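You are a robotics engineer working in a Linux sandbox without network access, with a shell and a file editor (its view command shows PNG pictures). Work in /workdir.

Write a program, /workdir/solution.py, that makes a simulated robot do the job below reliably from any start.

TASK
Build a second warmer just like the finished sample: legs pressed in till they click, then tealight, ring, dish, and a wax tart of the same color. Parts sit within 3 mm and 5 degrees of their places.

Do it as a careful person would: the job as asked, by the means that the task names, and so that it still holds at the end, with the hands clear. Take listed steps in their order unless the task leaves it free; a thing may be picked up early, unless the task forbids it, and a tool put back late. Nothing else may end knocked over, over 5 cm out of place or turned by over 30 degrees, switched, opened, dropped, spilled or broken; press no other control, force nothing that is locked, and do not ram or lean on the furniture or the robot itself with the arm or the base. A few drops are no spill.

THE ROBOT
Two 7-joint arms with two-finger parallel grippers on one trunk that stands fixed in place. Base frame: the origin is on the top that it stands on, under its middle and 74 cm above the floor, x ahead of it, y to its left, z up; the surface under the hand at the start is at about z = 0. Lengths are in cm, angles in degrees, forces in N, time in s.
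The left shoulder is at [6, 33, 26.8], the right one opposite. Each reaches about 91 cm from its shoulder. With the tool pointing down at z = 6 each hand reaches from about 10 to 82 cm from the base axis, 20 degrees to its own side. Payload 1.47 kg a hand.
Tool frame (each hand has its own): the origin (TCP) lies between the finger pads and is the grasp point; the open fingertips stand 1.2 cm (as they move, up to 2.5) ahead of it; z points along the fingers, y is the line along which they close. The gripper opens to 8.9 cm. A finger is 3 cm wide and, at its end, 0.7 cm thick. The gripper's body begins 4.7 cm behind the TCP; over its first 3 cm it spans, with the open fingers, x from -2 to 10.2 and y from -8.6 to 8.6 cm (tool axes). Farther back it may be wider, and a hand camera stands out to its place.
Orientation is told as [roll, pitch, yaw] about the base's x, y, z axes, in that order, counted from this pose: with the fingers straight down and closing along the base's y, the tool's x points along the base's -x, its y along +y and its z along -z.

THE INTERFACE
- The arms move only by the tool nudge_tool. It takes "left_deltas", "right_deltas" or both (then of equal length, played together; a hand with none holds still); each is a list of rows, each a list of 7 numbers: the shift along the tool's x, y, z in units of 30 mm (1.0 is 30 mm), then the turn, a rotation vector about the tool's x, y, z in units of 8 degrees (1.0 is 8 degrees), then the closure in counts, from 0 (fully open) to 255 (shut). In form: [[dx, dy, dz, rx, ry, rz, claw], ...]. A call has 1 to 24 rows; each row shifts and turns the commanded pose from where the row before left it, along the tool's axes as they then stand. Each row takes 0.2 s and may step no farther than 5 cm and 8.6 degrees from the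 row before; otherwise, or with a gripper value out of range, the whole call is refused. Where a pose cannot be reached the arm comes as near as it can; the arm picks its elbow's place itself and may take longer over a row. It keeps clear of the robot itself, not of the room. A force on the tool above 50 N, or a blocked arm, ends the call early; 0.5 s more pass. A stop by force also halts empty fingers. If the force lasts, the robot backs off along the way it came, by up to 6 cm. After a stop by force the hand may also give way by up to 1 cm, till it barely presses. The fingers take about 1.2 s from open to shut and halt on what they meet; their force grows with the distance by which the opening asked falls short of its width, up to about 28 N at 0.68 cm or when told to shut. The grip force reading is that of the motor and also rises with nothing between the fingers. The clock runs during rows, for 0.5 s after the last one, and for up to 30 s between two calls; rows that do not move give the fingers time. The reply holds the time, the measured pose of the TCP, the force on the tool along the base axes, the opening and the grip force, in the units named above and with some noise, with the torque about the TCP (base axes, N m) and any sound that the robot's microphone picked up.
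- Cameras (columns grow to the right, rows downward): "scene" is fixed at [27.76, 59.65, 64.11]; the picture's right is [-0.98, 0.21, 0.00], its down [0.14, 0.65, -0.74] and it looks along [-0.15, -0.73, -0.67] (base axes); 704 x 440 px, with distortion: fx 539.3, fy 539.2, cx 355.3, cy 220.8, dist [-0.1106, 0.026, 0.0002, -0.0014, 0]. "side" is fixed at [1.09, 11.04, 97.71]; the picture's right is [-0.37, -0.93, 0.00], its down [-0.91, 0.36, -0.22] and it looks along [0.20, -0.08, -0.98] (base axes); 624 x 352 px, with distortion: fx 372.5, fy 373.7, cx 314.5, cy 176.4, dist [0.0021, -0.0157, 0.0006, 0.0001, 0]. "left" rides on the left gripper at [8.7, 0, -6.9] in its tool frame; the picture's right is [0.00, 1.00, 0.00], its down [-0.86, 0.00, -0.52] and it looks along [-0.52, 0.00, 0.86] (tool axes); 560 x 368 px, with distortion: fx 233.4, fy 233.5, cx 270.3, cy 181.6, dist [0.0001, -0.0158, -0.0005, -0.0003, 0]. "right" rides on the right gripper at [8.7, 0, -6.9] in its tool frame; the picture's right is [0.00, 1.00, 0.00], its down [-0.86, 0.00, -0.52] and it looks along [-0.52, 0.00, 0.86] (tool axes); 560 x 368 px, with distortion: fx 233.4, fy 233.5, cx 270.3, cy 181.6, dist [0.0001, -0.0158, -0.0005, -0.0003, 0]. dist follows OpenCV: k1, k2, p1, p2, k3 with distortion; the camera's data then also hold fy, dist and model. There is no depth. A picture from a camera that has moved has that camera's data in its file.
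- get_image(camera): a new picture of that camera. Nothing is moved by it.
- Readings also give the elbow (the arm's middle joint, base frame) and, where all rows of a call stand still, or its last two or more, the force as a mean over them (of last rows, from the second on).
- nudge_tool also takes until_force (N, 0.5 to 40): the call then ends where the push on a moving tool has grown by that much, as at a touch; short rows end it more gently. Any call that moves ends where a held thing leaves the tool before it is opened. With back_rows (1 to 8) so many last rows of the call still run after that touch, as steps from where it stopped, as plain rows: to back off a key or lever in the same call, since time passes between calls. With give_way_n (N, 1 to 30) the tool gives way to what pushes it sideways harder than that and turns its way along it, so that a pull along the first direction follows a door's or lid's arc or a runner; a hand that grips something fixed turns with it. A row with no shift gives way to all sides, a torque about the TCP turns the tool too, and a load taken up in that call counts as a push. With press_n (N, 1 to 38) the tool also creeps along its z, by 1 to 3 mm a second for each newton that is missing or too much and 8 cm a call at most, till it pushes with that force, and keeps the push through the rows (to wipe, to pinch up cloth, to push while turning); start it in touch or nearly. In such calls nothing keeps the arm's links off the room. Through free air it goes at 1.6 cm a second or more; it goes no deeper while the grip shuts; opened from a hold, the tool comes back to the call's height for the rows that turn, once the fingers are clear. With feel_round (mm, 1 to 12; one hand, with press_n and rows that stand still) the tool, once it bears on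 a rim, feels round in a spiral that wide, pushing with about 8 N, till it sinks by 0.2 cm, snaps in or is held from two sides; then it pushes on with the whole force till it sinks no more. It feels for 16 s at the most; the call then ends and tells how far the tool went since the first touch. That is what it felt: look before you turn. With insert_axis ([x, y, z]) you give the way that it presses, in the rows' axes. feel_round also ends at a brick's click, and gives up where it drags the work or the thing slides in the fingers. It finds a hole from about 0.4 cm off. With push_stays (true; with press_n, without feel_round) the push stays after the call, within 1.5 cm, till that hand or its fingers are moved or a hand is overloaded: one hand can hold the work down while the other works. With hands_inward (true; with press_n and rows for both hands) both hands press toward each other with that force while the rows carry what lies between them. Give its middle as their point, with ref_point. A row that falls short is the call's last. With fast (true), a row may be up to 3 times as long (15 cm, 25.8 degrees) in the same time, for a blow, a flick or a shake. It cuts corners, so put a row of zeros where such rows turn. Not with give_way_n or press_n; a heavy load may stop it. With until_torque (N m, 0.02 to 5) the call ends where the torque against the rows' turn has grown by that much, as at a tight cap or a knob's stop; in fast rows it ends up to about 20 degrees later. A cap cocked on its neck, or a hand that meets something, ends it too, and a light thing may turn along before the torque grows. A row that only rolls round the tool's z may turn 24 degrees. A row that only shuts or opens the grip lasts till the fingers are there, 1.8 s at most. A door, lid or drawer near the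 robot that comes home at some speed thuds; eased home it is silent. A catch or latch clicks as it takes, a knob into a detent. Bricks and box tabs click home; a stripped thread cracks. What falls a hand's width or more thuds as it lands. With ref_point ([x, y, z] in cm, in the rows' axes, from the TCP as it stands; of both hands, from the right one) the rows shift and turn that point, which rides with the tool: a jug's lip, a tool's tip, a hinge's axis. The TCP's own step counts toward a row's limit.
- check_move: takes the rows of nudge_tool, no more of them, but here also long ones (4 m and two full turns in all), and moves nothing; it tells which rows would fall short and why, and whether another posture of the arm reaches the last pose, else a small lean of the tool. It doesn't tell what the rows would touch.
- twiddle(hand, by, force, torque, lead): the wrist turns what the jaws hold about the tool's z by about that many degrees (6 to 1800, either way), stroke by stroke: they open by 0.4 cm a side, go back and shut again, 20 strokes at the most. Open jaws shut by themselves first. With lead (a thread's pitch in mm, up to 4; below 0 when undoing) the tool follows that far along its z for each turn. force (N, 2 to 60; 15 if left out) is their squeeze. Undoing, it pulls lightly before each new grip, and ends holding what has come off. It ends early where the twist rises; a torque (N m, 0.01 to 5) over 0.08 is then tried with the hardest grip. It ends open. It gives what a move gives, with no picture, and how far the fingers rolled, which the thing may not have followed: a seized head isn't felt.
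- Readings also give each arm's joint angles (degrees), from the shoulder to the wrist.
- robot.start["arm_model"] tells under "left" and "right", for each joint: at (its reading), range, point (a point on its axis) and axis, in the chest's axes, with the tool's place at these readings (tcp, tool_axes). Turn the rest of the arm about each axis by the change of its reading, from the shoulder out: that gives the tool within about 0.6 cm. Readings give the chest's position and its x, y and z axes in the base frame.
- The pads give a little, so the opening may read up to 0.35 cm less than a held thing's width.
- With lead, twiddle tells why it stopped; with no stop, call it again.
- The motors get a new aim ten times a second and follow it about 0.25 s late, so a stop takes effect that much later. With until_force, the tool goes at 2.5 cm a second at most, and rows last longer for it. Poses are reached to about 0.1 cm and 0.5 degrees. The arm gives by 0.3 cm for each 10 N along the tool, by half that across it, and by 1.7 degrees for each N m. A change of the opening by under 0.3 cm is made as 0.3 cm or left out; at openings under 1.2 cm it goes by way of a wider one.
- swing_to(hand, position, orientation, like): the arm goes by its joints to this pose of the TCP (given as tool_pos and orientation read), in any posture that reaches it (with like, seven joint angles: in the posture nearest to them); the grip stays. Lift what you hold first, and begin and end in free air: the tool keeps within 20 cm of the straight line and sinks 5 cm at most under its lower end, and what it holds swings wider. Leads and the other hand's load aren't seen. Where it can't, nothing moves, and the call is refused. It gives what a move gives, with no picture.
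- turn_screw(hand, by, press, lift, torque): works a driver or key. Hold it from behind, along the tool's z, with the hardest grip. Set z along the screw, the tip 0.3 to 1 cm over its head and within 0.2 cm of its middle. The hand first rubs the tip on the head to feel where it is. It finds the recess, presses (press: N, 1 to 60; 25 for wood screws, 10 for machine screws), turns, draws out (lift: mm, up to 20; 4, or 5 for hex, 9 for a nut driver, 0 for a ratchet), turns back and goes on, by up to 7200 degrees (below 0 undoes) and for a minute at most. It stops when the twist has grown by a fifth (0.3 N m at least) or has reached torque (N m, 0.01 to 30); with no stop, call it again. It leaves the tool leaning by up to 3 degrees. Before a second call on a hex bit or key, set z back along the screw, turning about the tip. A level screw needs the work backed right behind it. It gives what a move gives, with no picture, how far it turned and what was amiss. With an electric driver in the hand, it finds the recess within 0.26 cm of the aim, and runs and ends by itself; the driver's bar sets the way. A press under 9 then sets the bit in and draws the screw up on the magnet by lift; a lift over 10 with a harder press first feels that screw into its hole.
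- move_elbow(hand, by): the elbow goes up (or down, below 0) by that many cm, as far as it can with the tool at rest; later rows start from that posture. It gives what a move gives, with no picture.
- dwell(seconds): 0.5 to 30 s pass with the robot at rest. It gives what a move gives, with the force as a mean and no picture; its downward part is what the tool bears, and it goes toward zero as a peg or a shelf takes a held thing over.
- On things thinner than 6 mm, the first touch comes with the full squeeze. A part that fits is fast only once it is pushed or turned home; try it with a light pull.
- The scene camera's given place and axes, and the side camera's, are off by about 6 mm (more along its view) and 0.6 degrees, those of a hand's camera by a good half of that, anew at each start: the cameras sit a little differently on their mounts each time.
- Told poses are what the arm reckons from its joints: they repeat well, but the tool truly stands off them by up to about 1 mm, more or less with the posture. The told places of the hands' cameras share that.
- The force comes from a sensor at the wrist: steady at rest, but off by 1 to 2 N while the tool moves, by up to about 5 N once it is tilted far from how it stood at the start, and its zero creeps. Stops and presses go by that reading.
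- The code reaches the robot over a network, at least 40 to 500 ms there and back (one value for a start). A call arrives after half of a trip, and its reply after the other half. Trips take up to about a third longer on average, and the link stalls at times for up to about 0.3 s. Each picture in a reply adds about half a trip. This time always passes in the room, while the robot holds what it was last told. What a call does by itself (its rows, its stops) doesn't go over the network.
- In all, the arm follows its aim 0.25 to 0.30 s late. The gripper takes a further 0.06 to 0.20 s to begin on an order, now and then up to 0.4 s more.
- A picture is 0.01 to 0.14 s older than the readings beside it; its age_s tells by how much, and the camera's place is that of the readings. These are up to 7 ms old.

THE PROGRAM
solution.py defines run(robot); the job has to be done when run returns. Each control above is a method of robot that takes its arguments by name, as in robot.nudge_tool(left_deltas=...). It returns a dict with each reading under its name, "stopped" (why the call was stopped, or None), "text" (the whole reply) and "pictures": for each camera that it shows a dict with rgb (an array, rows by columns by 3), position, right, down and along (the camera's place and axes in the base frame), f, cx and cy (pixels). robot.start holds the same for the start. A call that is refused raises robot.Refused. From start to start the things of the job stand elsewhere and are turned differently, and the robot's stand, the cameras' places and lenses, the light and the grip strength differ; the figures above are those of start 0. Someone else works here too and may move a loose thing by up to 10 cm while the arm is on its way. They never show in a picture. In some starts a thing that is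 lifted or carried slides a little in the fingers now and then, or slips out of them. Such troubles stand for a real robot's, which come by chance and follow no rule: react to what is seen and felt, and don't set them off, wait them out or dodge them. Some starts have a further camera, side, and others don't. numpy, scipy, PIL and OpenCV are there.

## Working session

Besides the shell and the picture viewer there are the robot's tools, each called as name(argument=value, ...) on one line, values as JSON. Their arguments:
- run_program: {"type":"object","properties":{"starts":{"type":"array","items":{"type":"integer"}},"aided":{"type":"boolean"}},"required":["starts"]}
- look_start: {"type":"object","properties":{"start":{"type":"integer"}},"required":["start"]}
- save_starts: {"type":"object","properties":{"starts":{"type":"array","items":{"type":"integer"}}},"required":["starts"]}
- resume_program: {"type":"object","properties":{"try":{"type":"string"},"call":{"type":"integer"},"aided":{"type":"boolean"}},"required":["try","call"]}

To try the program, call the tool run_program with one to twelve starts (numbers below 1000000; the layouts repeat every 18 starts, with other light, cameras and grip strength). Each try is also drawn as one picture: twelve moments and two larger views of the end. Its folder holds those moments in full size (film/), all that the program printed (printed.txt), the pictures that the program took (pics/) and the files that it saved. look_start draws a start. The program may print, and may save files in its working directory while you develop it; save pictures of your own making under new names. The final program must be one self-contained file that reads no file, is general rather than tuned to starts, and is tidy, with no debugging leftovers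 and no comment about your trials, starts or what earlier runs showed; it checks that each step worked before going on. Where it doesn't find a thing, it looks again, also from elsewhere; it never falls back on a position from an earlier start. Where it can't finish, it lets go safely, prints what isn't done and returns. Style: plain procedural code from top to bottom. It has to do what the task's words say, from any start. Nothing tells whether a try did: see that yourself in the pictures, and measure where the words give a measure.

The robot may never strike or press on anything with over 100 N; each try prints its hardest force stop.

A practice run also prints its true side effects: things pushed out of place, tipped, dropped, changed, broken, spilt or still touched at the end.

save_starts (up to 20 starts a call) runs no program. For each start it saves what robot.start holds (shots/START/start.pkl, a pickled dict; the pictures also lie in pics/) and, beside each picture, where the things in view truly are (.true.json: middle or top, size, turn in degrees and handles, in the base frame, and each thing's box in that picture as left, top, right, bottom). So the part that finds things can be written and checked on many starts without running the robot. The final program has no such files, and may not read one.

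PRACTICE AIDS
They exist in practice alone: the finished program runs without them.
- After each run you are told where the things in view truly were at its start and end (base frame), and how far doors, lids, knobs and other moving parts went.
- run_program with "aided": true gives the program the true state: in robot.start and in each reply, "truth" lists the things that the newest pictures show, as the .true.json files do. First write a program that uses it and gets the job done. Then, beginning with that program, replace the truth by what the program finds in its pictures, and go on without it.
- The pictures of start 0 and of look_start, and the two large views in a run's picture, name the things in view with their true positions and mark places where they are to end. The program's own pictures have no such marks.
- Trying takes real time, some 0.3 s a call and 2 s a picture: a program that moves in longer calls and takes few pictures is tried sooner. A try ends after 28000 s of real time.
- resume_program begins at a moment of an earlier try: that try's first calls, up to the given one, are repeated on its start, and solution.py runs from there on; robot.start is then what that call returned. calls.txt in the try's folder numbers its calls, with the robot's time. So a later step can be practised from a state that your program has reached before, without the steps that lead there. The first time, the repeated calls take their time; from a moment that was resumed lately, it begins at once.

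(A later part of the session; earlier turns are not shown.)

```bash
cd /workdir; cat dev/build.py; cat dev/p0_head.py
```

```text
import sys,re
parts=['p0_head','p1_motion','p2_see','p3_plan','p4_job']
s=''.join(open(f'/workdir/dev/{n}.py').read() for n in parts)
if 'final' in sys.argv: s=''.join(l for l in s.splitlines(True) if not l.rstrip().endswith('# dev'))
else:
    s+=open('/workdir/dev/p9_dev.py').read()+'\n_DROP={}\n'+'\n'.join(sys.argv[1:])+'\n'
compile(s,'solution.py','exec'); open('/workdir/solution.py','w').write(s); print(len(s.splitlines()),'lines')
"""Build a wax warmer like the sample: three legs, tealight, ring, dish and a matching wax tart.

Lengths are in cm and angles in degrees.  A pose is a pair (position, axes), with the axes as
the columns of a matrix.  Everything is found with the two hand cameras.
"""
from collections import namedtuple
from contextlib import suppress
from itertools import product
from types import SimpleNamespace

import cv2
import numpy as np
from scipy import ndimage
from scipy.spatial.transform import Rotation

# The robot
HANDS = ("right", "left")
SIDE = {"left": 1, "right": -1}
SHOULDER = {"left": np.array([6.0, 33.0, 26.8]), "right": np.array([6.0, -33.0, 26.8])}
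TOOL_DOWN = np.diag([-1.0, 1.0, -1.0])
CAMERA_AT = np.array([8.7, 0.0, -6.9])
CAMERA_ALONG = np.array([-0.517, 0.0, 0.856])
FULL_OPENING = 8.87
WRIST_RADIUS = 5.2
ROBOT_FEET = ((0, 0), (6, 33), (6, -33))
ROBOT_BALLS = np.array([(0, 0, 1, 5.2), (4.6, 1.4, 9, 1.9), (4.6, -1.4, 9, 1.9), (1.5, 0, 8, 3.2)]
                       + [(-1.5, 0, height, 2.5) for height in range(10, 60, 3)]
                       + [(6, y, height, 4.4) for y in (33, -33) for height in range(2, 28, 3)])
PARKING = ((12.0, 80.0, 255), (20.0, 62.0, 230))
SURVEY_VIEWS = ((34, 8, 0), (36, 40, 150), (34, 24, 210), (30, 50, 270))
MOUNT_SPREAD = np.array([0.4, 0.4, 0.7, 0.007, 0.007, 0.007])
UP = np.array([0.0, 0.0, 1.0])
WORK_AREA = ((-2, 78), (-82, 70))
CELL = 0.3

# The parts.  A part's pose is that of the middle of its foot; seat is the foot's height in the
# finished warmer.  The fingers take it depth below its top, open to gape and then reading width.
# From hover above the seat, the camera sees both the held part and the warmer.
Part = namedtuple("Part", "radius height seat depth gape width hover")
PARTS = {
    "leg": Part(0.8, 9.2, 1.7, 4.0, 3.2, 1.2, 3.5),
    "tealight": Part(1.9, 2.1, 1.65, 1.0, 5.4, 3.73, 11.5),
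    "ring": Part(4.5, 0.8, 9.6, 0.68, 4.0, 2.45, 9.5),
    "dish": Part(3.0, 2.6, 8.8, 1.0, 7.4, 5.9, 8.5),
    "tart": Part(1.5, 1.7, 9.3, 0.9, 4.6, 2.95, 7.0),
}
LEG_SHOULDER = 7.9
END_GRIPS = ((0.3, -35), (0.3, -25), (0.0, -12), (-0.3, 0), (0.0, 12), (0.6, 25),
             (8.4, -35), (8.4, -25), (9.0, -12), (8.6, 0), (9.5, 0), (8.8, 12), (8.6, 25))
FINGER_STOP = {"dish": 10.4, "tart": 11.05}
BULK_HEIGHT = 27.0

# How things look from afar.  Each zone is a ring round the thing's axis: its height, inner and
# outer radius, a kind of surface, and the shares of that surface that count as wrong and as right.
LOOKS = {
    "sample": [(15, 0, 1.1, "colored", 0.2, 0.8), (15, 3.3, 4.2, "grey", 0.2, 0.7), (15.3, 1.9, 3.0, "grey", 0.3, 0.8)],
    "base": [(2.4, 0, 5.2, "dark", 0.4, 0.9), (2.4, 6.2, 7.5, "dark", 0.8, 0.25)],
    "ring": [(1.2, 2.8, 4.2, "dark", 0.3, 0.85), (1.2, 0, 1.9, "dark", 0.8, 0.25), (1.2, 5.0, 6.0, "dark", 0.8, 0.25)],
    "dish": [(2.4, 0, 1.9, "white", 0.1, 0.6), (2.4, 2.1, 2.9, "white", 0.2, 0.8), (2.4, 3.6, 4.6, "white", 0.5, 0.1),
             (2.4, 0, 2.5, "brass", 0.1, 0.02)],
    "tealight": [(1.9, 0, 1.5, "white", 0.3, 0.9), (1.9, 2.1, 3.0, "white", 0.5, 0.1)],
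    "tart": [(1.5, 0, 1.2, "wax", 0.2, 0.9), (1.5, 2.2, 3.0, "wax", 0.5, 0.1)],
    "leg": [(3.5, 0, 0.5, "brass", 0.05, 0.5), (6, 0, 0.5, "brass", 0.05, 0.5), (8.5, 0, 0.5, "brass", 0.05, 0.5),
            (6, 1.3, 2.2, "brass", 0.6, 0.35), (2, 1.2, 2.3, "white", 0.1, 0.4)],
    "dropped tealight": [(2.6, 0, 1.0, "grey", 0.3, 0.8), (2.6, 2.7, 3.7, "grey", 0.5, 0.15)],
    "fallen leg": [(0.7, 0, 0.45, "brass", 0.2, 0.7), (0.7, 3, 4, "brass", 0.02, 0.1), (0.7, 1.3, 3.8, "wood", 0.2, 0.6)],
}

# How things look from near.  An edge is the outline of a profile of (radius, height) turned round
# an upright axis.  Inside it the channel is higher (sign 1) or lower (-1) than outside, or either (0).
# It may count only on its near or far side, or only when seen from above or below.
Edge = namedtuple("Edge", "profile channel sign side at weight solid face", defaults=(0, 0, (0, 0, 0), 1.0, False, 0))
NEAR, FAR, ABOVE, BELOW = 1, -1, 1, -1
HOLES = [(3.6, 0.0, 0.0), (-1.8, 3.118, 0.0), (-1.8, -3.118, 0.0)]
LEG_PROFILE = ((0.78, 0.7), (0.78, 0.9), (0.58, 1.3), (0.58, 7.9), (0.28, 7.9), (0.28, 8.7), (0.08, 9.2))
EDGES = {
    "base": [Edge(((5.48, 2.4),), "blue", 1, FAR), Edge(((5.48, 2.4),), "light", 0, NEAR),
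             Edge(((1.98, 2.4),), "light", -1, FAR, weight=0.5)]
            + [Edge(((0.41, 2.4),), "light", -1, at=hole, weight=3.0) for hole in HOLES],
    "leg": [Edge(LEG_PROFILE, "blue", -1, solid=True), Edge(LEG_PROFILE[:2], "blue", -1, NEAR, weight=2.0)],
    "tealight": [Edge(((1.69, 1.95),), "light", 1)],
    "ring": [Edge(((2.5, 0.8),), "light", 1, NEAR), Edge(((2.5, 0.0),), "light", 1, FAR)]
            + [Edge(((0.35, 0.8),), "light", -1, at=hole, weight=2.0) for hole in HOLES]
            + [Edge(((4.5, 0.0), (4.5, 0.8)), "light", -1)],
    "dish": [Edge(((2.69, 2.6),), "light", -1), Edge(((3.0, 2.6),), "light", 1)],
    "tart": [Edge(((1.215, 0.0), (1.425, 1.7)), "tint", 1)],
}

# The same for parts that have been dropped, and the tilts at which they can come to rest.
DROPPED_EDGES = {
    "tealight": [Edge(((1.9, 0.0), (1.9, 2.1)), "light", weight=0.5),
                 Edge(((1.85, 0.0),), "blue", weight=0.5, face=BELOW),
                 Edge(((1.75, 0.0),), "light", weight=0.5, face=BELOW),
                 Edge(((1.69, 1.95),), "light", face=ABOVE),
                 Edge(((0.08, 2.0), (0.08, 2.6)), "light", -1, weight=6.0, face=ABOVE)],
    "dish": [Edge(((3.0, 1.6), (3.0, 2.6)), "light", 1),
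             Edge(((2.69, 2.6),), "light", -1, face=ABOVE),
             Edge(((1.5, 0.0),), "light", face=BELOW)],
    "tart": [Edge(((1.15, 0.0), (1.42, 0.6), (1.45, 1.7)), "tint", 1)],
}
LANDINGS = {"tealight": (0, 90, 180), "dish": (0, 180), "tart": (0, 69, 90, 180)}

now = SimpleNamespace()


class Setback(Exception):
    """A step did not work out; the text tells what was amiss."""
```

```bash
cd /workdir; python3 dev/build.py; cat dev/p1_motion.py
```

```text
1868 lines

# ---------------------------------------------------------------- poses

def turn(axis, degrees):
    return Rotation.from_euler(axis, degrees, degrees=True).as_matrix()


def spin(vector):
    return Rotation.from_rotvec(vector).as_matrix()


def spin_between(first, second):
    """Rotation vector, in the first axes, that leads to the second."""
    return Rotation.from_matrix(first.T @ second).as_rotvec()


def unit(vector):
    return vector / (np.linalg.norm(vector) + 1e-9)


def bearing(vector):
    return float(np.degrees(np.arctan2(vector[1], vector[0])))


def heading(degrees):
    return np.array([np.cos(np.radians(degrees)), np.sin(np.radians(degrees)), 0.0])


def gap(first, second):
    """Distance between two points, seen from above."""
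    return float(np.hypot(first[0] - second[0], first[1] - second[1]))


def chain(outer, inner):
    return outer[0] + outer[1] @ inner[0], outer[1] @ inner[1]


def place(pose, points):
    return pose[0] + np.asarray(points, float) @ pose[1].T


def inverse(pose):
    return -pose[1].T @ pose[0], pose[1].T


def raised(pose, height):
    return pose[0] + height * UP, pose[1]


def backed(pose, distance):
    return pose[0] - distance * pose[1][:, 2], pose[1]


def lying(position, direction):
    """The pose of a part that lies with its axis in this direction and its x axis upward."""
    across = unit(np.cross(direction, UP))
    return position, np.array([np.cross(across, direction), across, direction]).T


def tool_axes(yaw, lean=0.0):
    """Fingers down and camera behind; a lean above 0 tips the fingers toward the camera's side."""
    return turn("z", yaw) @ turn("y", lean) @ TOOL_DOWN


def tool_yaw(axes):
    return bearing(axes[:, 1]) - 90


def tip_length(opening):
    """How far the fingertips stand ahead of the TCP."""
    return float(np.interp(opening, [0, 2, 3.8, 5, 6, 7.5, 8.9], [2.5, 2.55, 2.47, 2.33, 2.15, 1.77, 1.25]))


def wrist_wind(hand, pose, near=180.0):
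    """Turn of the wrist: its joint ends at 0 and 360, where the camera faces the shoulder."""
    wrist = pose[0] - 24.7 * pose[1][:, 2]
    wind = SIDE[hand] * (tool_yaw(pose[1]) - bearing(wrist - SHOULDER[hand]))
    return near + (wind - near + 180) % 360 - 180


def wrist_balls(hand, pose):
    """Points along the wrist's pitch axis, whose housing stands out toward the shoulder."""
    along, joint = pose[1][:, 2], pose[0] - 24.7 * pose[1][:, 2]
    across = unit(np.cross(along, (SHOULDER[hand] - joint) * [1, 1, 0]))
    return joint + 7.6 * np.cross(across, along) + np.outer((0, -4.5, 4.5), across)


def wrist_fold(reach, along):
    """How well the hand is folded back from the line of the forearm; near 0 the wrist may flip over."""
    length, outward = np.linalg.norm(reach), unit(reach * [1, 1, 0])
    slope = np.arcsin(reach[2] / length) - np.arccos(np.clip((344 + length ** 2) / (70.2 * length), -1, 1)) - 0.22
    return along @ (np.sin(slope) * outward - np.cos(slope) * UP) + 0.5 * abs(along @ np.cross(UP, outward))


def strain(hand, pose):
    """How awkward a pose is for the arm: 0 when easy, infinite when out of the question."""
    reach, wind = wrist_balls(hand, pose)[0] - SHOULDER[hand], abs(wrist_wind(hand, pose) - 180)
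    length = np.linalg.norm(reach)
    if not 10.4 < length < 63.5 or wind > 168:
        return np.inf
    fold = wrist_fold(reach, pose[1][:, 2])
    if fold < 0.1:
        return np.inf
    return max(0, length - 57) / 4 + max(0, 20 - length) / 4 + max(0, wind - 140) / 15 + 5 * max(0, 0.3 - fold)


# ---------------------------------------------------------------- moving

def measured(hand):
    angles = now.reading[hand + "_orientation"]
    return np.array(now.reading[hand + "_tool_pos"], float), turn("xyz", angles) @ TOOL_DOWN


def opening(hand):
    return now.reading[hand + "_gripper_width"]


def rows_through(hand, poses, step, swing):
    """Rows that lead from the hand's aim through the poses, each within step and swing."""
    rows, (position, axes) = [], now.aim[hand]
    for next_position, next_axes in poses:
        shift, twist = next_position - position, spin_between(axes, next_axes)
        count = int(max(np.linalg.norm(shift) / step, np.degrees(np.linalg.norm(twist)) / swing)) + 1
        for _ in range(count):
            row = np.r_[axes.T @ shift / count / 3, np.degrees(twist) / count / 8]
            rows.append([float(value) for value in row] + [now.claw[hand]])
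            axes = axes @ spin(twist / count)
        position, axes = next_position, next_axes
    return rows


def play(hand, rows, **options):
    now.parked.discard(hand)
    now.reading = now.robot.nudge_tool(**{hand + "_deltas": rows}, **options)
    now.clicked = now.clicked or any(sound in str(now.reading.get("heard")) for sound in ("snap", "click"))
    return now.reading


def move(hand, poses, step=4.5, **options):
    """Go through the poses in straight lines, and tell whether the last one was reached."""
    rows = rows_through(hand, poses, step, 8.0)
    for first in range(0, len(rows), 24):
        if play(hand, rows[first:first + 24], **options)["stopped"]:
            break
    goal, (position, axes) = poses[-1], measured(hand)
    twist = spin_between(goal[1], axes)
    arrived = (not now.reading["stopped"] and np.linalg.norm(position - goal[0]) < 0.5
               and np.linalg.norm(twist) < np.radians(3))
    # The joints settle a little off their aim each time, so the aim follows the readings only slowly.
    trust = 0.35 if arrived and np.linalg.norm(position - goal[0]) < 0.2 else 1.0
    now.aim[hand] = goal[0] + trust * (position - goal[0]), goal[1] @ spin(trust * twist)
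    return arrived


def nudge(hand, shift, twist):
    """One short step from wherever the hand is told to be: a shift by the base axes, a turn by its own."""
    row = np.r_[measured(hand)[1].T @ shift / 3, np.degrees(twist) / 8]
    play(hand, [[float(value) for value in row] + [now.claw[hand]]])
    now.aim[hand] = measured(hand)


def set_opening(hand, width):
    now.claw[hand] = int(np.interp(width, [0, 0.8, 1.89, 5.41, 7.21, FULL_OPENING], [255, 230, 200, 100, 50, 0]))
    play(hand, [[0, 0, 0, 0, 0, 0, now.claw[hand]]])
```

```bash
cd /workdir; cat dev/p2_see.py
```

```text
# ---------------------------------------------------------------- pictures

def take_picture(hand):
    shot = now.robot.get_image(camera=hand)["pictures"][hand]
    return develop(hand, shot, measured(hand), opening(hand))


def develop(hand, shot, tool, width):
    """Tell a picture's colors relative to the table's wood, and mask the hand's own fingers."""
    rgb = cv2.GaussianBlur(np.asarray(shot["rgb"], np.float32), (0, 0), 0.7) + 2
    axes = np.array([shot["right"], shot["down"], shot["along"]], float).T
    picture = SimpleNamespace(
        hand=hand, tool=tool, told=(np.array(shot["position"], float), axes),
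        focal=np.array([shot["f"], shot.get("fy", shot["f"])]), middle=np.array([shot["cx"], shot["cy"]]),
        lens=shot.get("dist", [0] * 5), clear=np.ones(rgb.shape[:2], np.float32))
    half, tip = width / 2, tip_length(width)
    finger = [(half - 0.1, tip), (half + 0.8, tip), (half + 1.5, tip - 2), (half - 0.1, tip - 4.6), (half + 1.9, tip - 4.6)]
    link = [(half + 0.6, tip - 3.6), (half + 2.2, tip - 3.6), (half / 2 + 5.5, -4.7), (half / 2 + 0.8, -4.7)]
    for side in (-1, 1):
        for depth, section in ((1.65, finger), (1.4, link)):
            cover(picture, place(tool, [(x, side * y, z) for x in (-depth, depth) for y, z in section]))
    picture.clear[-22:] = 0
    red, green, blue = np.moveaxis(rgb, 2, 0)
    wood = (picture.clear > 0) & (np.abs(blue / red - 0.74) < 0.16) & (np.abs((red + blue) / green - 1.9) < 0.14)
    wood = wood if wood.sum() > 2000 else picture.clear > 0
    picture.glare = ramp(rgb.max(2), 245, 253) * ramp(rgb.min(2), 205, 230)
    level = np.median(green[wood])
    red, green, blue = (color / np.median(color[wood] / green[wood]) / level for color in (red, green, blue))
    picture.light, picture.blue, picture.rose = (red + green + blue) / 3, blue - red, red + blue - 2 * green
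    return picture


def camera_pose(picture, mount=None):
    mount = now.mount[picture.hand] if mount is None else mount
    return chain(picture.told, (mount[:3], spin(mount[3:])))


def project(picture, points, mount=None):
    """Pixels at which the points are seen; points beside or behind the lens land far outside."""
    position, axes = camera_pose(picture, mount)
    local = (points - position) @ axes
    x, y = (np.clip(local[..., k] / np.maximum(local[..., 2], 0.01), -2, 2) for k in (0, 1))
    k1, k2, p1, p2, k3 = picture.lens
    square = np.minimum(x * x + y * y, 3)
    radial = 1 + square * (k1 + square * (k2 + square * k3))
    bent = (x * radial + 2 * p1 * x * y + p2 * (square + 2 * x * x),
            y * radial + 2 * p2 * x * y + p1 * (square + 2 * y * y))
    return np.stack(bent, -1) * picture.focal + picture.middle


def cover(picture, points):
    hull = cv2.convexHull(np.round(project(picture, points)).astype(np.int32))
    cv2.fillConvexPoly(picture.clear, hull, 0)


def pick(image, pixels):
    """The image's values at these pixels, 0 outside."""
    grid = pixels.reshape(len(pixels), -1, 2).astype(np.float32)
    return cv2.remap(image, grid, None, cv2.INTER_LINEAR).reshape(pixels.shape[:-1])


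def ramp(values, low, high):
    return np.clip((values - low) / (high - low), 0, 1)


def channel(picture, name):
    """An image of the picture by name; the kinds of surface are told from 0 to 1."""
    if not hasattr(picture, name):
        setattr(picture, name, np.float32(surface(picture, name)))
    return getattr(picture, name)


def surface(picture, name):
    blue, rose = picture.blue / (picture.light + 0.03), picture.rose / (picture.light + 0.03)
    if name == "tint":
        return (picture.blue * now.wax[0] + picture.rose * now.wax[1]) / np.hypot(*now.wax)
    if name == "wax":
        alike = ramp(np.hypot(blue - now.wax[0], rose - now.wax[1]) / np.hypot(*now.wax), 0.8, 0.45)
        return np.maximum(alike, 0.6 * picture.glare)
    if name == "vivid":
        grey = np.clip(blue, -0.05, 0.3)
        return ramp(np.hypot(blue - grey, rose - 0.25 * grey), 0.1, 0.22)
    if name == "colored":
        return np.maximum(channel(picture, "vivid"), 0.6 * picture.glare)
    if name == "brass":
        return ramp(-blue, 0.15, 0.35) * ramp(-rose, 0.03, 0.1)
    if name == "grey":
        return ramp(blue, 0.04, 0.12) * (1 - channel(picture, "vivid"))
    if name == "bare":
        return cv2.erode(cv2.blur(channel(picture, "wood"), (3, 3)), np.ones((5, 5)))
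    if name == "wood":
        return ramp(np.hypot(blue + 0.04, rose), 0.18, 0.11) * ramp(blue, 0.11, 0.06) * ramp(picture.light, 0.15, 0.3)
    wood = channel(picture, "wood") + 1e-3
    around = cv2.blur(picture.light * wood, (61, 61)) / cv2.blur(wood, (61, 61))
    if name == "dark":
        return np.maximum(channel(picture, "grey"), ramp(picture.light / around, 0.5, 0.3)) * ramp(picture.light / around, 1.1, 0.9)
    return channel(picture, "grey") * ramp(picture.light / around, 0.95, 1.15)


# ---------------------------------------------------------------- searching from afar

def disc(inner, outer):
    reach = int(outer / CELL) + 1
    radius = CELL * np.hypot(*np.mgrid[-reach:reach + 1, -reach:reach + 1])
    kernel = ramp(radius, outer + CELL / 2, outer - CELL / 2) * ramp(radius, inner - CELL / 2, inner + CELL / 2)
    return np.float32(kernel / kernel.sum())


def grid_around(middle, reach):
    xs, ys = (np.arange(max(low, centre - reach), min(high, centre + reach), CELL)
              for centre, (low, high) in zip(middle, WORK_AREA))
    return np.stack(np.meshgrid(xs, ys, [0.0], indexing="ij"), -1)[:, :, 0]


def likeness(picture, zones, grid):
    """How well each place of the grid shows these zones, and how much the picture's say counts there."""
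    score, say = 1.0, 1.0
    for height in {zone[0] for zone in zones}:
        pixels = project(picture, grid + height * UP)
        clear = pick(picture.clear, pixels)
        for _, inner, outer, name, low, high in (zone for zone in zones if zone[0] == height):
            kernel = disc(inner or -1, outer)
            seen = cv2.filter2D(clear, -1, kernel)
            share = cv2.filter2D(pick(channel(picture, name), pixels) * clear, -1, kernel) / (seen + 1e-3)
            score, say = score * ramp(share, low, high), np.minimum(say, ramp(seen, 0.5, 0.9))
    sight = camera_pose(picture)[0] - grid
    return score, say * (sight[..., 2] / np.linalg.norm(sight, axis=-1)) ** 4


def spot(name, pictures, middle=(35, 0), reach=100):
    """Places on the table where the pictures show this look, as (score, position), best first."""
    grid = grid_around(middle, reach)
    if min(grid.shape[:2]) < 3:
        return []
    scores, says = np.array([likeness(picture, LOOKS[name], grid) for picture in pictures]).swapaxes(0, 1)
    if len(pictures) > 1:
        scores = ndimage.maximum_filter(scores, (1, 3, 3))
    score = ndimage.gaussian_filter((scores * says).sum(0) / (says.sum(0) + 0.15), 1.0)
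    peaks = np.argwhere((score == ndimage.maximum_filter(score, 9)) & (score > 0.08))
    return sorted(((score[i, j], grid[i, j]) for i, j in peaks), key=lambda peak: -peak[0])


def brass_bar(picture, middle, reach):
    """The ends of the longest streak of brass near this place, taken to lie on the table, or None."""
    grid = grid_around(middle, reach) + 0.7 * UP
    brass = pick(channel(picture, "brass") * picture.clear, project(picture, grid))
    offsets, bars = np.moveaxis(np.mgrid[-18:19, -18:19] * CELL, 0, -1), []
    for angle in range(0, 180, 3):
        along, across = (np.abs(offsets @ heading(angle + side)[:2]) for side in (0, 90))
        core, flanks = (along < 4.2) & (across < 0.45), (along < 5.4) & (np.abs(across - 1.3) < 0.35)
        score = cv2.filter2D(brass, -1, np.float32(core / core.sum() - flanks / flanks.sum()))
        bars.append((score.max(), angle, grid.reshape(-1, 3)[score.argmax()]))
    score, angle, position = max(bars, key=lambda bar: bar[0])
    note("bar", score, angle, position)  # dev
    return position + np.outer([-4.2, 4.2], heading(angle)) if score > 0.25 else None


def cross_bars(pictures, bars):
    """The middle and the direction of a rod that two pictures show as these streaks."""
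    eyes = [camera_pose(picture)[0] for picture in pictures]
    normals = [unit(np.cross(*(bar - eye))) for eye, bar in zip(eyes, bars)]
    direction = unit(np.cross(*normals))
    sights = [np.cross(normal, bar.mean(0) - eye) for normal, bar, eye in zip(normals, bars, eyes)]
    planes = np.array(normals + [0.2 * unit(sight) for sight in sights])
    return np.linalg.lstsq(planes, (planes * (eyes + eyes)).sum(1), rcond=None)[0], direction


def clutter(pictures, points, name="bare"):
    """For each point just over the table: 1 where no picture shows bare wood behind it."""
    bare, seen = 0.0, 0.0
    for picture in pictures:
        pixels = project(picture, points)
        clear = pick(picture.clear, pixels)
        bare, seen = np.maximum(bare, clear * pick(channel(picture, name), pixels)), np.maximum(seen, clear)
    return (1 - bare) * (0.3 + 0.7 * seen)


def map_bulky_things(pictures, known):
    """For each cell of the table, its distance from big things that are none of the known ones."""
    grid = grid_around((35, 0), 100)
    cores = ndimage.distance_transform_edt(clutter(pictures, grid + 0.5 * UP, "wood") > 0.6) * CELL > 3.4
    for position in known:
        cores &= np.linalg.norm(grid[..., :2] - position[:2], axis=-1) > 6.5
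    labels, count = ndimage.label(ndimage.distance_transform_edt(~cores) * CELL < 4)
    taken = np.zeros(cores.shape, np.uint8)
    for label in range(1, count + 1):
        cv2.fillConvexPoly(taken, cv2.convexHull(np.int32(np.argwhere(labels == label)[:, ::-1])), 1)
    return (ndimage.distance_transform_edt(1 - taken) - ndimage.distance_transform_edt(taken)) * CELL


def wax_color(pictures, position):
    """The color of the tart at this position, from where it shows most clearly."""
    points = np.vstack([circle(radius, 0) for radius in (0.3, 0.6, 0.9)]) + position
    colors = []
    for picture in pictures:
        pixels = project(picture, points)
        pixels = pixels[(pick(picture.clear, pixels) > 0.9) & (pick(channel(picture, "vivid"), pixels) > 0.5)]
        if len(pixels) > 100:
            light = pick(picture.light, pixels) + 0.03
            colors.append([np.median(pick(image, pixels) / light) for image in (picture.blue, picture.rose)])
    colors.sort(key=lambda color: -np.hypot(color[0] - 0.2, color[1] - 0.05))
    return np.median(colors[:3], axis=0) if colors else None


# ---------------------------------------------------------------- measuring from near

def circle(radius, height):
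    angles = np.linspace(0, 2 * np.pi, 60, endpoint=False)
    return np.stack([radius * np.cos(angles), radius * np.sin(angles), np.full(60, height)], 1)


def cylinder(radius, bottom, top):
    return np.vstack([circle(radius, bottom), circle(radius, top)])


def outline(picture, pose, points):
    """Points along the outline of a convex body as the picture sees it: in the body's frame,
    as pixels, and the outward normals there."""
    pixels = project(picture, place(pose, points))
    order = cv2.convexHull(np.float32(pixels), returnPoints=False)[:, 0]
    order = np.r_[order, order[0]]
    sides = np.diff(pixels[order], axis=0)
    lengths = np.linalg.norm(sides, axis=1) + 1e-6
    way = np.r_[0, np.cumsum(np.minimum(lengths, 25))]
    count = int(np.clip(way[-1] / 2.5, 8, 160))
    along = np.interp((np.arange(count) + 0.5) / count * way[-1], way, np.arange(len(way)))
    index, share = along.astype(int), (along % 1)[:, None]
    marks = points[order[index]] * (1 - share) + points[order[index + 1]] * share
    normals = sides[index] @ [[0, -1], [1, 0]] / lengths[index, None]
    return marks, project(picture, place(pose, marks)), normals


def visible_marks(picture, edges, pose):
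    """For each edge, the marks on it that the picture can see.  Later solids hide earlier edges."""
    eye = place(inverse(pose), camera_pose(picture)[0])
    found, solids = [], []
    for edge in edges[::-1]:
        circles = [circle(*level) + edge.at for level in edge.profile]
        pieces = [outline(picture, pose, np.vstack(circles[k:k + 2])) for k in range(max(len(circles) - 1, 1))]
        marks, pixels, normals = (np.vstack(column) for column in zip(*pieces))
        facing = ((marks - edge.at) * (eye - marks))[:, :2].sum(1)
        keep = (pick(picture.clear, pixels + 2 * normals) > 0.99) & (facing * edge.side >= 0)
        keep &= (eye - marks)[:, 2] * edge.face >= 0
        for margin, bodies in ((-0.3, pieces if len(pieces) > 1 else []), (2.0, solids)):
            for _, border, outward in bodies:
                keep &= (pixels @ outward.T - (border * outward).sum(1)).max(1) > margin
        solids += pieces if edge.solid else []
        if keep.any() and edge.weight:
            found.append(SimpleNamespace(picture=picture, edge=edge, marks=marks[keep], pixels=pixels[keep],
                                         normals=normals[keep]))
    return found


def contrast(run, offsets):
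    """How sharply the run's channel steps the right way at its marks, moved by each of the offsets."""
    image, pixels = channel(run.picture, run.edge.channel), run.pixels[:, None] + offsets
    across = 0.75 * run.normals[:, None]
    step = pick(image, pixels - across) - pick(image, pixels + across)
    return run.edge.sign * step if run.edge.sign else np.abs(step)


def pull_in(runs, reach):
    """The shift in the picture that lays the marks best on its edges, and how well they lie then."""
    shifts = np.mgrid[-reach:reach + 1, -reach:reach + 1].reshape(2, -1).T
    weight = sum(run.edge.weight * len(run.marks) for run in runs) + 10
    score = sum(run.edge.weight * np.tanh(contrast(run, shifts) / 0.07).sum(0) for run in runs) / weight
    score = score - 0.1 * (shifts ** 2).sum(1) / reach ** 2
    return np.max(score), shifts[np.argmax(score)]


def trace(run, shift, reach):
    """Find the true edge next to each mark of the run."""
    steps = np.arange(-reach, reach + 0.1, 0.5)
    strength = contrast(run, shift + steps[:, None] * run.normals[:, None])
    best = np.clip(np.argmax(strength * np.exp(-0.5 * (steps / reach) ** 2), 1), 1, len(steps) - 2)
    before, peak, after = (strength[np.arange(len(best)), best + k] for k in (-1, 0, 1))
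    way = steps[best] + 0.5 * np.clip(0.5 * (after - before) / np.maximum(2 * peak - before - after, 1e-6), -1, 1)
    run.found = run.pixels + shift + way[:, None] * run.normals
    run.trust = ramp(peak, 0.015, 0.06) * (np.abs(way) < reach - 0.5)


def fit(edges, pictures, guesses, spread, reach=12):
    """Lay a body's edges on the pictures, beginning from the likeliest of the guessed poses.
    Gives the share of the edges that were found, and the pose."""
    guesses = sorted(guesses, key=lambda guess: -pull_in(visible_marks(pictures[-1], edges, guess), reach)[0])
    return max((refine(edges, pictures, guess, spread, reach) for guess in guesses[:3]), key=lambda result: result[0])


def fit_any_turn(edges, pictures, guesses, spread):
    """The same for a body with holes or legs that may be turned any way round its axis."""
    round_edges = [edge for edge in edges if not any(edge.at[:2])]
    other_edges = [edge for edge in edges if any(edge.at[:2])]
    _, (position, axes) = fit(round_edges, pictures, guesses, spread)
    turned = [(position, axes @ turn("z", angle)) for angle in range(0, 360, 4)]
    best = max(turned, key=lambda pose: pull_in(visible_marks(pictures[-1], other_edges, pose), 2)[0])
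    return refine(edges, pictures, best, spread, 3)


def refine(edges, pictures, guess, spread, reach, calibrate=False):
    """spread tells how far the guess may be off: three shifts and three turns, by the base axes.
    With calibrate, the mount of the pictures' camera is fitted too."""
    scale = np.r_[spread[:3], np.radians(spread[3:]), calibrate * MOUNT_SPREAD, np.full(len(edges), 0.4)]
    values, free = np.zeros(len(scale)), np.flatnonzero(scale)

    def pose_at(values):
        change = values[:6] * scale[:6]
        return guess[0] + change[:3], spin(change[3:]) @ guess[1]

    def misses(values):
        pose, change = pose_at(values), values * scale
        mount = change[6:12] if calibrate else None
        return np.concatenate([((project(run.picture, place(pose, run.marks), mount) - run.found) * run.normals).sum(1)
                               + change[12 + edges.index(run.edge)] for run in runs])

    for window in (5, 4, 3, 2, 2):
        runs = []
        for picture in pictures:
            seen = visible_marks(picture, edges, pose_at(values))
            shift = pull_in(seen, reach)[1] if window == 5 else np.zeros(2)
            for run in seen:
                trace(run, shift, window)
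            runs += seen
        if not runs:
            return 0.0, guess
        trust = np.concatenate([run.trust * run.edge.weight for run in runs])
        miss = misses(values)
        slopes = np.stack([(misses(values + 1e-3 * np.eye(len(scale))[k]) - miss) / 1e-3 for k in free], 1)
        step = np.zeros(len(free))
        for slack in np.array([100, 1, 0.5, 0.3, 0.2, 0.2]) * window:
            weighted = slopes.T * trust / (1 + ((miss + slopes @ step) / slack) ** 2)
            step = -np.linalg.solve(weighted @ slopes + np.eye(len(free)), weighted @ miss + values[free])
        values[free] += step
        values[12:] = np.clip(values[12:], -2, 2)
        if calibrate:
            now.mount[pictures[0].hand] = values[6:12] * scale[6:12]
    now.swell = values[12:] * 0.4  # dev
    weights, off_axis = (np.concatenate([np.full(len(run.marks), value(run.edge)) for run in runs])
                         for value in (lambda edge: edge.weight, lambda edge: any(edge.at[:2])))
    found = trust * (np.abs(misses(values)) < 0.9)
    shares = [found[group].sum() / (weights[group].sum() + 5) for group in (off_axis, ~off_axis) if group.any()]
    return float(min(found.sum() / (weights.sum() + 5), 1.5 * min(shares))), pose_at(values)


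def look(hand):
    """Take a picture.  Where the hand holds a part, see how that sits by now, and blank it out."""
    picture, load = take_picture(hand), now.load
    if load and load.hand == hand:
        part, expected = PARTS[load.kind], chain(picture.tool, load.pose)
        guesses = [raised(expected, -slide) for slide in np.arange(0, part.depth + 0.5, 0.4)]
        spread = {"leg": (0.07, 0.07, 0.4, 1, 1, 0), "ring": (0.3, 0.3, 0.3, 3, 3, 4)}.get(load.kind, (0.05, 0.05, 0.4, 0, 0, 0))
        quality, pose = fit(EDGES[load.kind], [picture], guesses, spread, 4)
        note("load", load.kind, quality, pose[0] - expected[0], "in tool", chain(inverse(picture.tool), pose)[0], pose[0], truth=load.kind)  # dev
        if quality > 0.4 and (load.kind == "leg" or is_upright(load.source)):
            load.pose = chain(inverse(picture.tool), pose)
        cover(picture, place(pose, cylinder(part.radius + 0.2, 0, part.height)))
    return picture
```

```bash
cd /workdir; cat dev/p3_plan.py
```

```text
# ---------------------------------------------------------------- keeping clear

def hand_boxes(width):
    """The hand as boxes in the tool frame: their middles and half sizes."""
    half, tip = width / 2, tip_length(width)
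    spans = [(-1.6, 1.6, half, half + 0.8, tip - 1.3, tip), (-1.6, 1.6, half, half + 1.9, tip - 4.6, tip - 1.3),
             (-1.4, 1.4, half, half / 2 + 5.3, -4.7, tip - 4), (-2, 2.9, 0, 5.4, -8, -4.7), (-5.6, 5.5, 0, 5.4, -28, -8),
             (7.4, 11.3, 0, 1.5, -9.5, -6.3), (3, 9, 0, 1.2, -12, -8.5)]
    spans = np.reshape(spans, (-1, 3, 2))
    middles, halves = spans.mean(2), np.diff(spans)[..., 0] / 2
    return np.vstack([middles, middles * [1, -1, 1]]), np.vstack([halves, halves])


def hand_corners(pose, width):
    middles, halves = hand_boxes(width)
    return place(pose, (middles[:, None] + halves[:, None] * (np.indices((2, 2, 2)).reshape(3, -1).T * 2 - 1)).reshape(-1, 3))


def lowest_tip(pose, width):
    """The height of the lowest corner of the fingertips."""
    return place(pose, list(product((-1.6, 1.6), (-width / 2 - 0.8, width / 2 + 0.8), [tip_length(width)])))[:, 2].min()


def off_the_table(pose, width):
    """The pose, raised as far as needed for the fingertips to stay clear of the table."""
    return raised(pose, max(0, 0.12 - lowest_tip(pose, width)))


def obstacles(without=None):
    """The tall things that are known, as balls (x, y, z, radius), but for those at one position."""
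    def balls(position, levels, size):
        return [(*(position + point), size) for level in levels for point in circle(*level)[::3 if level[0] else 60]]

    things = [(leg, balls(leg * [1, 1, 0], [(0, height) for height in (2.6, 4, 5.5, 7, 8.5, 9.8)], 0.8)) for leg in now.standing]
    things.append((now.sample, balls(now.sample, [(7.5, 3), (4.6, 6), (3.6, 9), (3.6, 11.5), (3.6, 14.2), (1.5, 14.2)], 1.3)))
    levels = [(4.6, 1.5), (2, 1.5)] + [(3.6, 10), (1.5, 10.5)] * ("ring" in now.placed)
    built = balls(now.base[0], levels, 1.0)
    for hole in now.filled:
        built += balls(place(now.base, HOLES[hole]), [(0, height) for height in (2.9, 4.2, 5.7, 7.2, 8.7, 10.2)], 0.8)
    things.append((now.base[0], built))
    kept = [ball for position, group in things if without is None or gap(position, without) > 2 for ball in group]
    return np.vstack([ROBOT_BALLS, np.reshape(kept, (-1, 4))])


def tight_obstacles():
    """The same without the margins round low things, for work on a leg that has rolled up to one."""
    balls = obstacles()
    balls = balls[(balls[:, 2] > 3.5) | (np.linalg.norm(balls[:, :2] - now.sample[:2], axis=1) > 8)]
    balls[balls[:, 2] < 2, 3] -= 0.4
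    return balls


def room_around(points, balls):
    return (np.linalg.norm(points[..., None, :] - balls[:, :3], axis=-1) - balls[:, 3]).min()


def clearance(pose, width, balls):
    middles, halves = hand_boxes(width)
    outside = np.abs(place(inverse(pose), balls[:, :3])[:, None] - middles) - halves
    return (np.linalg.norm(np.maximum(outside, 0), axis=-1).min(1) - balls[:, 3]).min()


def load_points(hand, pose):
    """Points round what the hand holds, if anything, with the hand at this pose."""
    if not now.load or now.load.hand != hand:
        return np.zeros((0, 3))
    part = PARTS[now.load.kind]
    return place(chain(pose, now.load.pose), cylinder(part.radius, 0, part.height)[::10])


def room_for(hand, pose):
    """How far the hand and its load are from the known things at this pose."""
    balls = obstacles()
    return min(clearance(pose, opening(hand), balls), room_around(np.vstack([pose[0], load_points(hand, pose)]), balls))


def bulk_distance(points):
    cells = (points[:, :2] - np.array(WORK_AREA)[:, 0]) / CELL
    return ndimage.map_coordinates(now.bulk, cells.T, order=0, mode="nearest")


def hazard(hand, pose, width, balls):
    """The cost of a pose, from its strain and from how near the hand comes to other things."""
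    cost = strain(hand, pose)
    if cost == np.inf:
        return cost
    corners, wrist = hand_corners(pose, width), wrist_balls(hand, pose)
    room = min(clearance(pose, width, balls), room_around(wrist, balls) - WRIST_RADIUS)
    if room < 0.4 or corners[:, 2].min() < 0.05:
        return np.inf
    bulk_room = min(np.maximum(bulk_distance(points), points[:, 2] - BULK_HEIGHT).min() - radius
                    for points, radius in ((corners, 0), (wrist, WRIST_RADIUS)))
    for other, failed in now.failures:
        apart = np.linalg.norm(failed[0] - pose[0])
        cost += 3 * (other == hand and apart < 5 and np.trace(failed[1].T @ pose[1]) > 2.6) + 3 * (apart < 1.2)
    return cost + 0.6 * max(0, 2.5 - room) + np.clip(3 - bulk_room, 0, 16)


# ---------------------------------------------------------------- travelling

def route(hand, start, goal):
    """Poses that lead up, across in front of the robot and over everything, and down to the goal."""
    near = now.reading[hand + "_joint angles"][6] + 180 if start is now.aim[hand] else 180
    winds = wrist_wind(hand, start, near), wrist_wind(hand, goal)
    if gap(start[0], goal[0]) < 2 and np.linalg.norm(spin_between(start[1], goal[1])) < 0.15:
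        return [goal]
    yaws = tool_yaw(start[1]), tool_yaw(goal[1])
    bearings = [bearing(pose[0] - 24.7 * pose[1][:, 2] - SHOULDER[hand]) for pose in (start, goal)]
    sweep = bearings[1] - bearings[0] + SIDE[hand] * (winds[1] - winds[0])
    leans = turn("z", -yaws[0]) @ start[1], turn("z", -yaws[1]) @ goal[1]
    count = int(np.clip(max(gap(start[0], goal[0]) / 15, abs(sweep) / 70), 0, 4)) + 1
    shares = np.linspace(0, 1, count + 1)
    positions = start[0] + shares[:, None] * (goal[0] - start[0])
    for position in positions[1:-1]:
        if abs(position[1]) < 52:
            position[0] = max(position[0], 27.0 if abs(position[1]) > 10 else 19.0)

    def pose_at(share):
        position = np.array([np.interp(share, shares, column) for column in positions.T])
        return position, turn("z", yaws[0] + share * sweep) @ leans[0] @ spin(share * spin_between(*leans))

    balls = obstacles()[len(ROBOT_BALLS):] if now.base else None
    heights = [max(safe_height(hand, pose_at(np.clip(share + step / count, 0, 1)), balls)
                   for step in np.linspace(-1, 1, 9)) for share in shares]
    return [raised(pose_at(share), max(height - position[2], 0))
            for share, height, position in zip(shares, heights, positions)] + [goal]


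def safe_height(hand, pose, balls):
    """How high the TCP has to be here for the hand and its load to pass over things."""
    if balls is None:
        return 34.0
    load = load_points(hand, pose)
    points = np.vstack([hand_corners(pose, opening(hand)), wrist_balls(hand, pose) - WRIST_RADIUS * UP, load])
    near = np.linalg.norm(points[:, None, :2] - balls[:, :2], axis=-1) < balls[:, 3] + 5
    tops = np.maximum((near * (balls[:, 2] + balls[:, 3])).max(1), BULK_HEIGHT * (bulk_distance(points) < 3))
    return pose[0][2] + (np.maximum(tops, 3.0 if len(load) else 11.0) + 2.0 - points[:, 2]).max()


def detour(hand, start, goal):
    """A longer route, on which the wrist turns well away from the robot."""
    hubs = []
    for position, axes in (start, goal):
        swing = turn("z", -30 * SIDE[hand] - bearing(position - SHOULDER[hand]))
        hubs.append((SHOULDER[hand] + 42 * heading(-30 * SIDE[hand]) + 3 * UP, swing @ axes))
    return route(hand, start, hubs[0])[:-1] + route(hand, *hubs)[1:-1] + route(hand, hubs[1], goal)[1:]


def shortfall(hand, poses):
    """The robot's own words on why the hand would not get through these poses; empty if it would."""
    try:
        text = now.robot.check_move(**{hand + "_deltas": rows_through(hand, poses, 200.0, 170.0)})["text"]
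    except now.robot.Refused as refusal:
        return f"refused: {refusal}"
    vnote("check", hand, len(poses), poses[-1][0], tool_yaw(poses[-1][1]), [round(p[0][2]) for p in poses], text[:260])  # dev
    return text if "fall short" in text else ""


def checked_route(hand, goal, then=()):
    """A route on which the hand gets to the goal, and then to further poses, or None."""
    for plan in (route, detour):
        poses = plan(hand, now.aim[hand], goal)
        trouble = shortfall(hand, [*poses, *then])
        if not trouble:
            return poses
        if "no clear posture" in trouble:
            break
    return None


def get_clear(hand):
    """Where the other arm's shoulder keeps the hand from rising, work it up and away step by step."""
    for _ in range(6):
        position, axes = now.aim[hand]
        shoulder = SHOULDER[other_hand(hand)]
        if not now.base or position[2] > 24 or gap(position, shoulder) > 34:
            return
        if "other arm" not in shortfall(hand, [raised(now.aim[hand], 28 - position[2])]):
            return
        ways = [4 * heading(bearing(position - shoulder) + angle) for angle in (0, 45, -45, 90, -90)]
        steps = [4 * UP] + [way + rise * UP for rise in (4, 0.5) for way in ways]
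        room = min(room_for(hand, now.aim[hand]) - 0.1, 1.0)
        for step in steps:
            poses = [(position + share * step, axes) for share in (0.5, 1.0)]
            if all(room_for(hand, pose) > room for pose in poses) and not shortfall(hand, poses):
                move(hand, poses, 1.5, until_force=6)
                note("get clear", hand, step, now.aim[hand][0])  # dev
                break
        else:
            return


def travel(hand, poses):
    """Follow a route.  Its last stretch, down among the things, ends at a touch."""
    goal, arrived = poses[-1], False
    for stage, options in ((poses[:-1], {}), (poses[-1:], {"until_force": 7})):
        if stage:
            arrived = move(hand, stage, **options)
            check_load()
            if now.reading["stopped"]:
                now.lost = now.lost or gap(goal[0], now.base[0]) < 20
                give_up(hand, goal, f"the {hand} arm was stopped")
    if not arrived and not move(hand, [goal], until_force=7):
        give_up(hand, goal, f"the {hand} arm fell short of its goal")


def raise_elbow(hand):
    now.reading = now.robot.move_elbow(hand=hand, by=20)
    now.aim[hand] = measured(hand)


def unwind(hand):
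    """Bring the arm back to the posture that it began in, high over the table, if it can get there."""
    move(hand, [raised(now.aim[hand], max(0, 38 - now.aim[hand][0][2]))])
    with suppress(now.robot.Refused):
        now.reading = now.robot.swing_to(hand=hand, position=[36.0, 22.0 * SIDE[hand], 40.0], orientation=[0.0, 0.0, 0.0],
                                         like=now.robot.start[hand + "_joint angles"])
    now.aim[hand] = measured(hand)


def park(hand):
    """Put the arm out to its side; one that is there already may stay if it cannot get to its place."""
    if hand in now.parked:
        return
    get_clear(hand)
    x, y, yaw = now.parking[0]
    goal = np.array([x, y * SIDE[hand], 33.0]), tool_axes(yaw * SIDE[hand])
    poses = checked_route(hand, goal)
    if poses:
        travel(hand, poses)
    elif now.aim[hand][0][1] * SIDE[hand] < 55 or now.aim[hand][0][2] < 30:
        unwind(hand)
        travel(hand, route(hand, now.aim[hand], goal))
    raise_elbow(hand)
    now.parked.add(hand)


def out_of_reach(text):
    """The idle arm may be in the way, so the next try parks it elsewhere."""
    now.parking.reverse()
    now.parked.clear()
    raise Setback(text)


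def other_hand(hand):
    return "left" if hand == "right" else "right"


def make_room(hand):
    get_clear(hand)
    park(other_hand(hand))


def go_to(hand, goal, then=()):
    """Go to the goal if that and the further poses are in reach, and tell whether they are."""
    make_room(hand)
    poses = checked_route(hand, goal, then)
    if poses:
        travel(hand, poses)
    return bool(poses)


def effort(hand, pose):
    """A small cost for getting to a pose, so that near ones and the hand at work come first."""
    wind = wrist_wind(hand, pose)
    if hand in now.parked:
        return 2.5 + abs(wind - 180) / 300
    return abs(wind - wrist_wind(hand, now.aim[hand])) / 400 + abs(wind - 180) / 300


def at_wind(wind):
    """A cost for views, which favors those with the wrist at this turn."""
    return lambda hand, pose: abs(wrist_wind(hand, pose) - wind) / 30


def from_side(target, side):
    """A cost for views, which favors those from this side of the target."""
    return lambda hand, pose: effort(hand, pose) + max(0, 10 - (place(pose, CAMERA_AT) - target) @ side) / 3


def look_at(target, distance, hands=HANDS, view_cost=effort):
    """Take a picture of the target from about this distance."""
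    balls, views = obstacles(), []
    blocking = obstacles(without=target)
    for hand, yaw, lean, farther in product(hands, range(0, 360, 15), (0, 15, 30, -15), (0, 6, 14, 24)):
        axes = tool_axes(yaw, lean)
        pose = target - axes @ (CAMERA_AT + CAMERA_ALONG * (distance + farther)), axes
        cost = hazard(hand, pose, FULL_OPENING, balls)
        if cost < np.inf and clearance(pose, FULL_OPENING, balls) > 1.5:
            sight = np.linspace(target, place(pose, CAMERA_AT), 15)[2:]
            cost += abs(lean) / 15 + farther / 5 + max(0, 3 - room_around(sight, blocking))
            cost += max(0, 24 - gap(backed(pose, 15)[0], SHOULDER[other_hand(hand)])) / 1.5
            views.append((cost + view_cost(hand, pose), hand, pose))
    for _, hand, pose in shortlist(views):
        if go_to(hand, pose):
            return look(hand)
    out_of_reach("no view of the place could be reached")


def shortlist(choices, count=25):
    """The cheapest of each hand's choices (cost, hand, ...), spread out, the better hand's first."""
    choices = sorted((choice for choice in choices if choice[0] < np.inf), key=lambda choice: choice[0])
    listed = []
    for hand in dict.fromkeys(choice[1] for choice in choices):
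        own = [choice for choice in choices if choice[1] == hand]
        listed += [own[rank - 1] for rank in np.unique(np.geomspace(1, len(own), count).round().astype(int))]
    return listed
```

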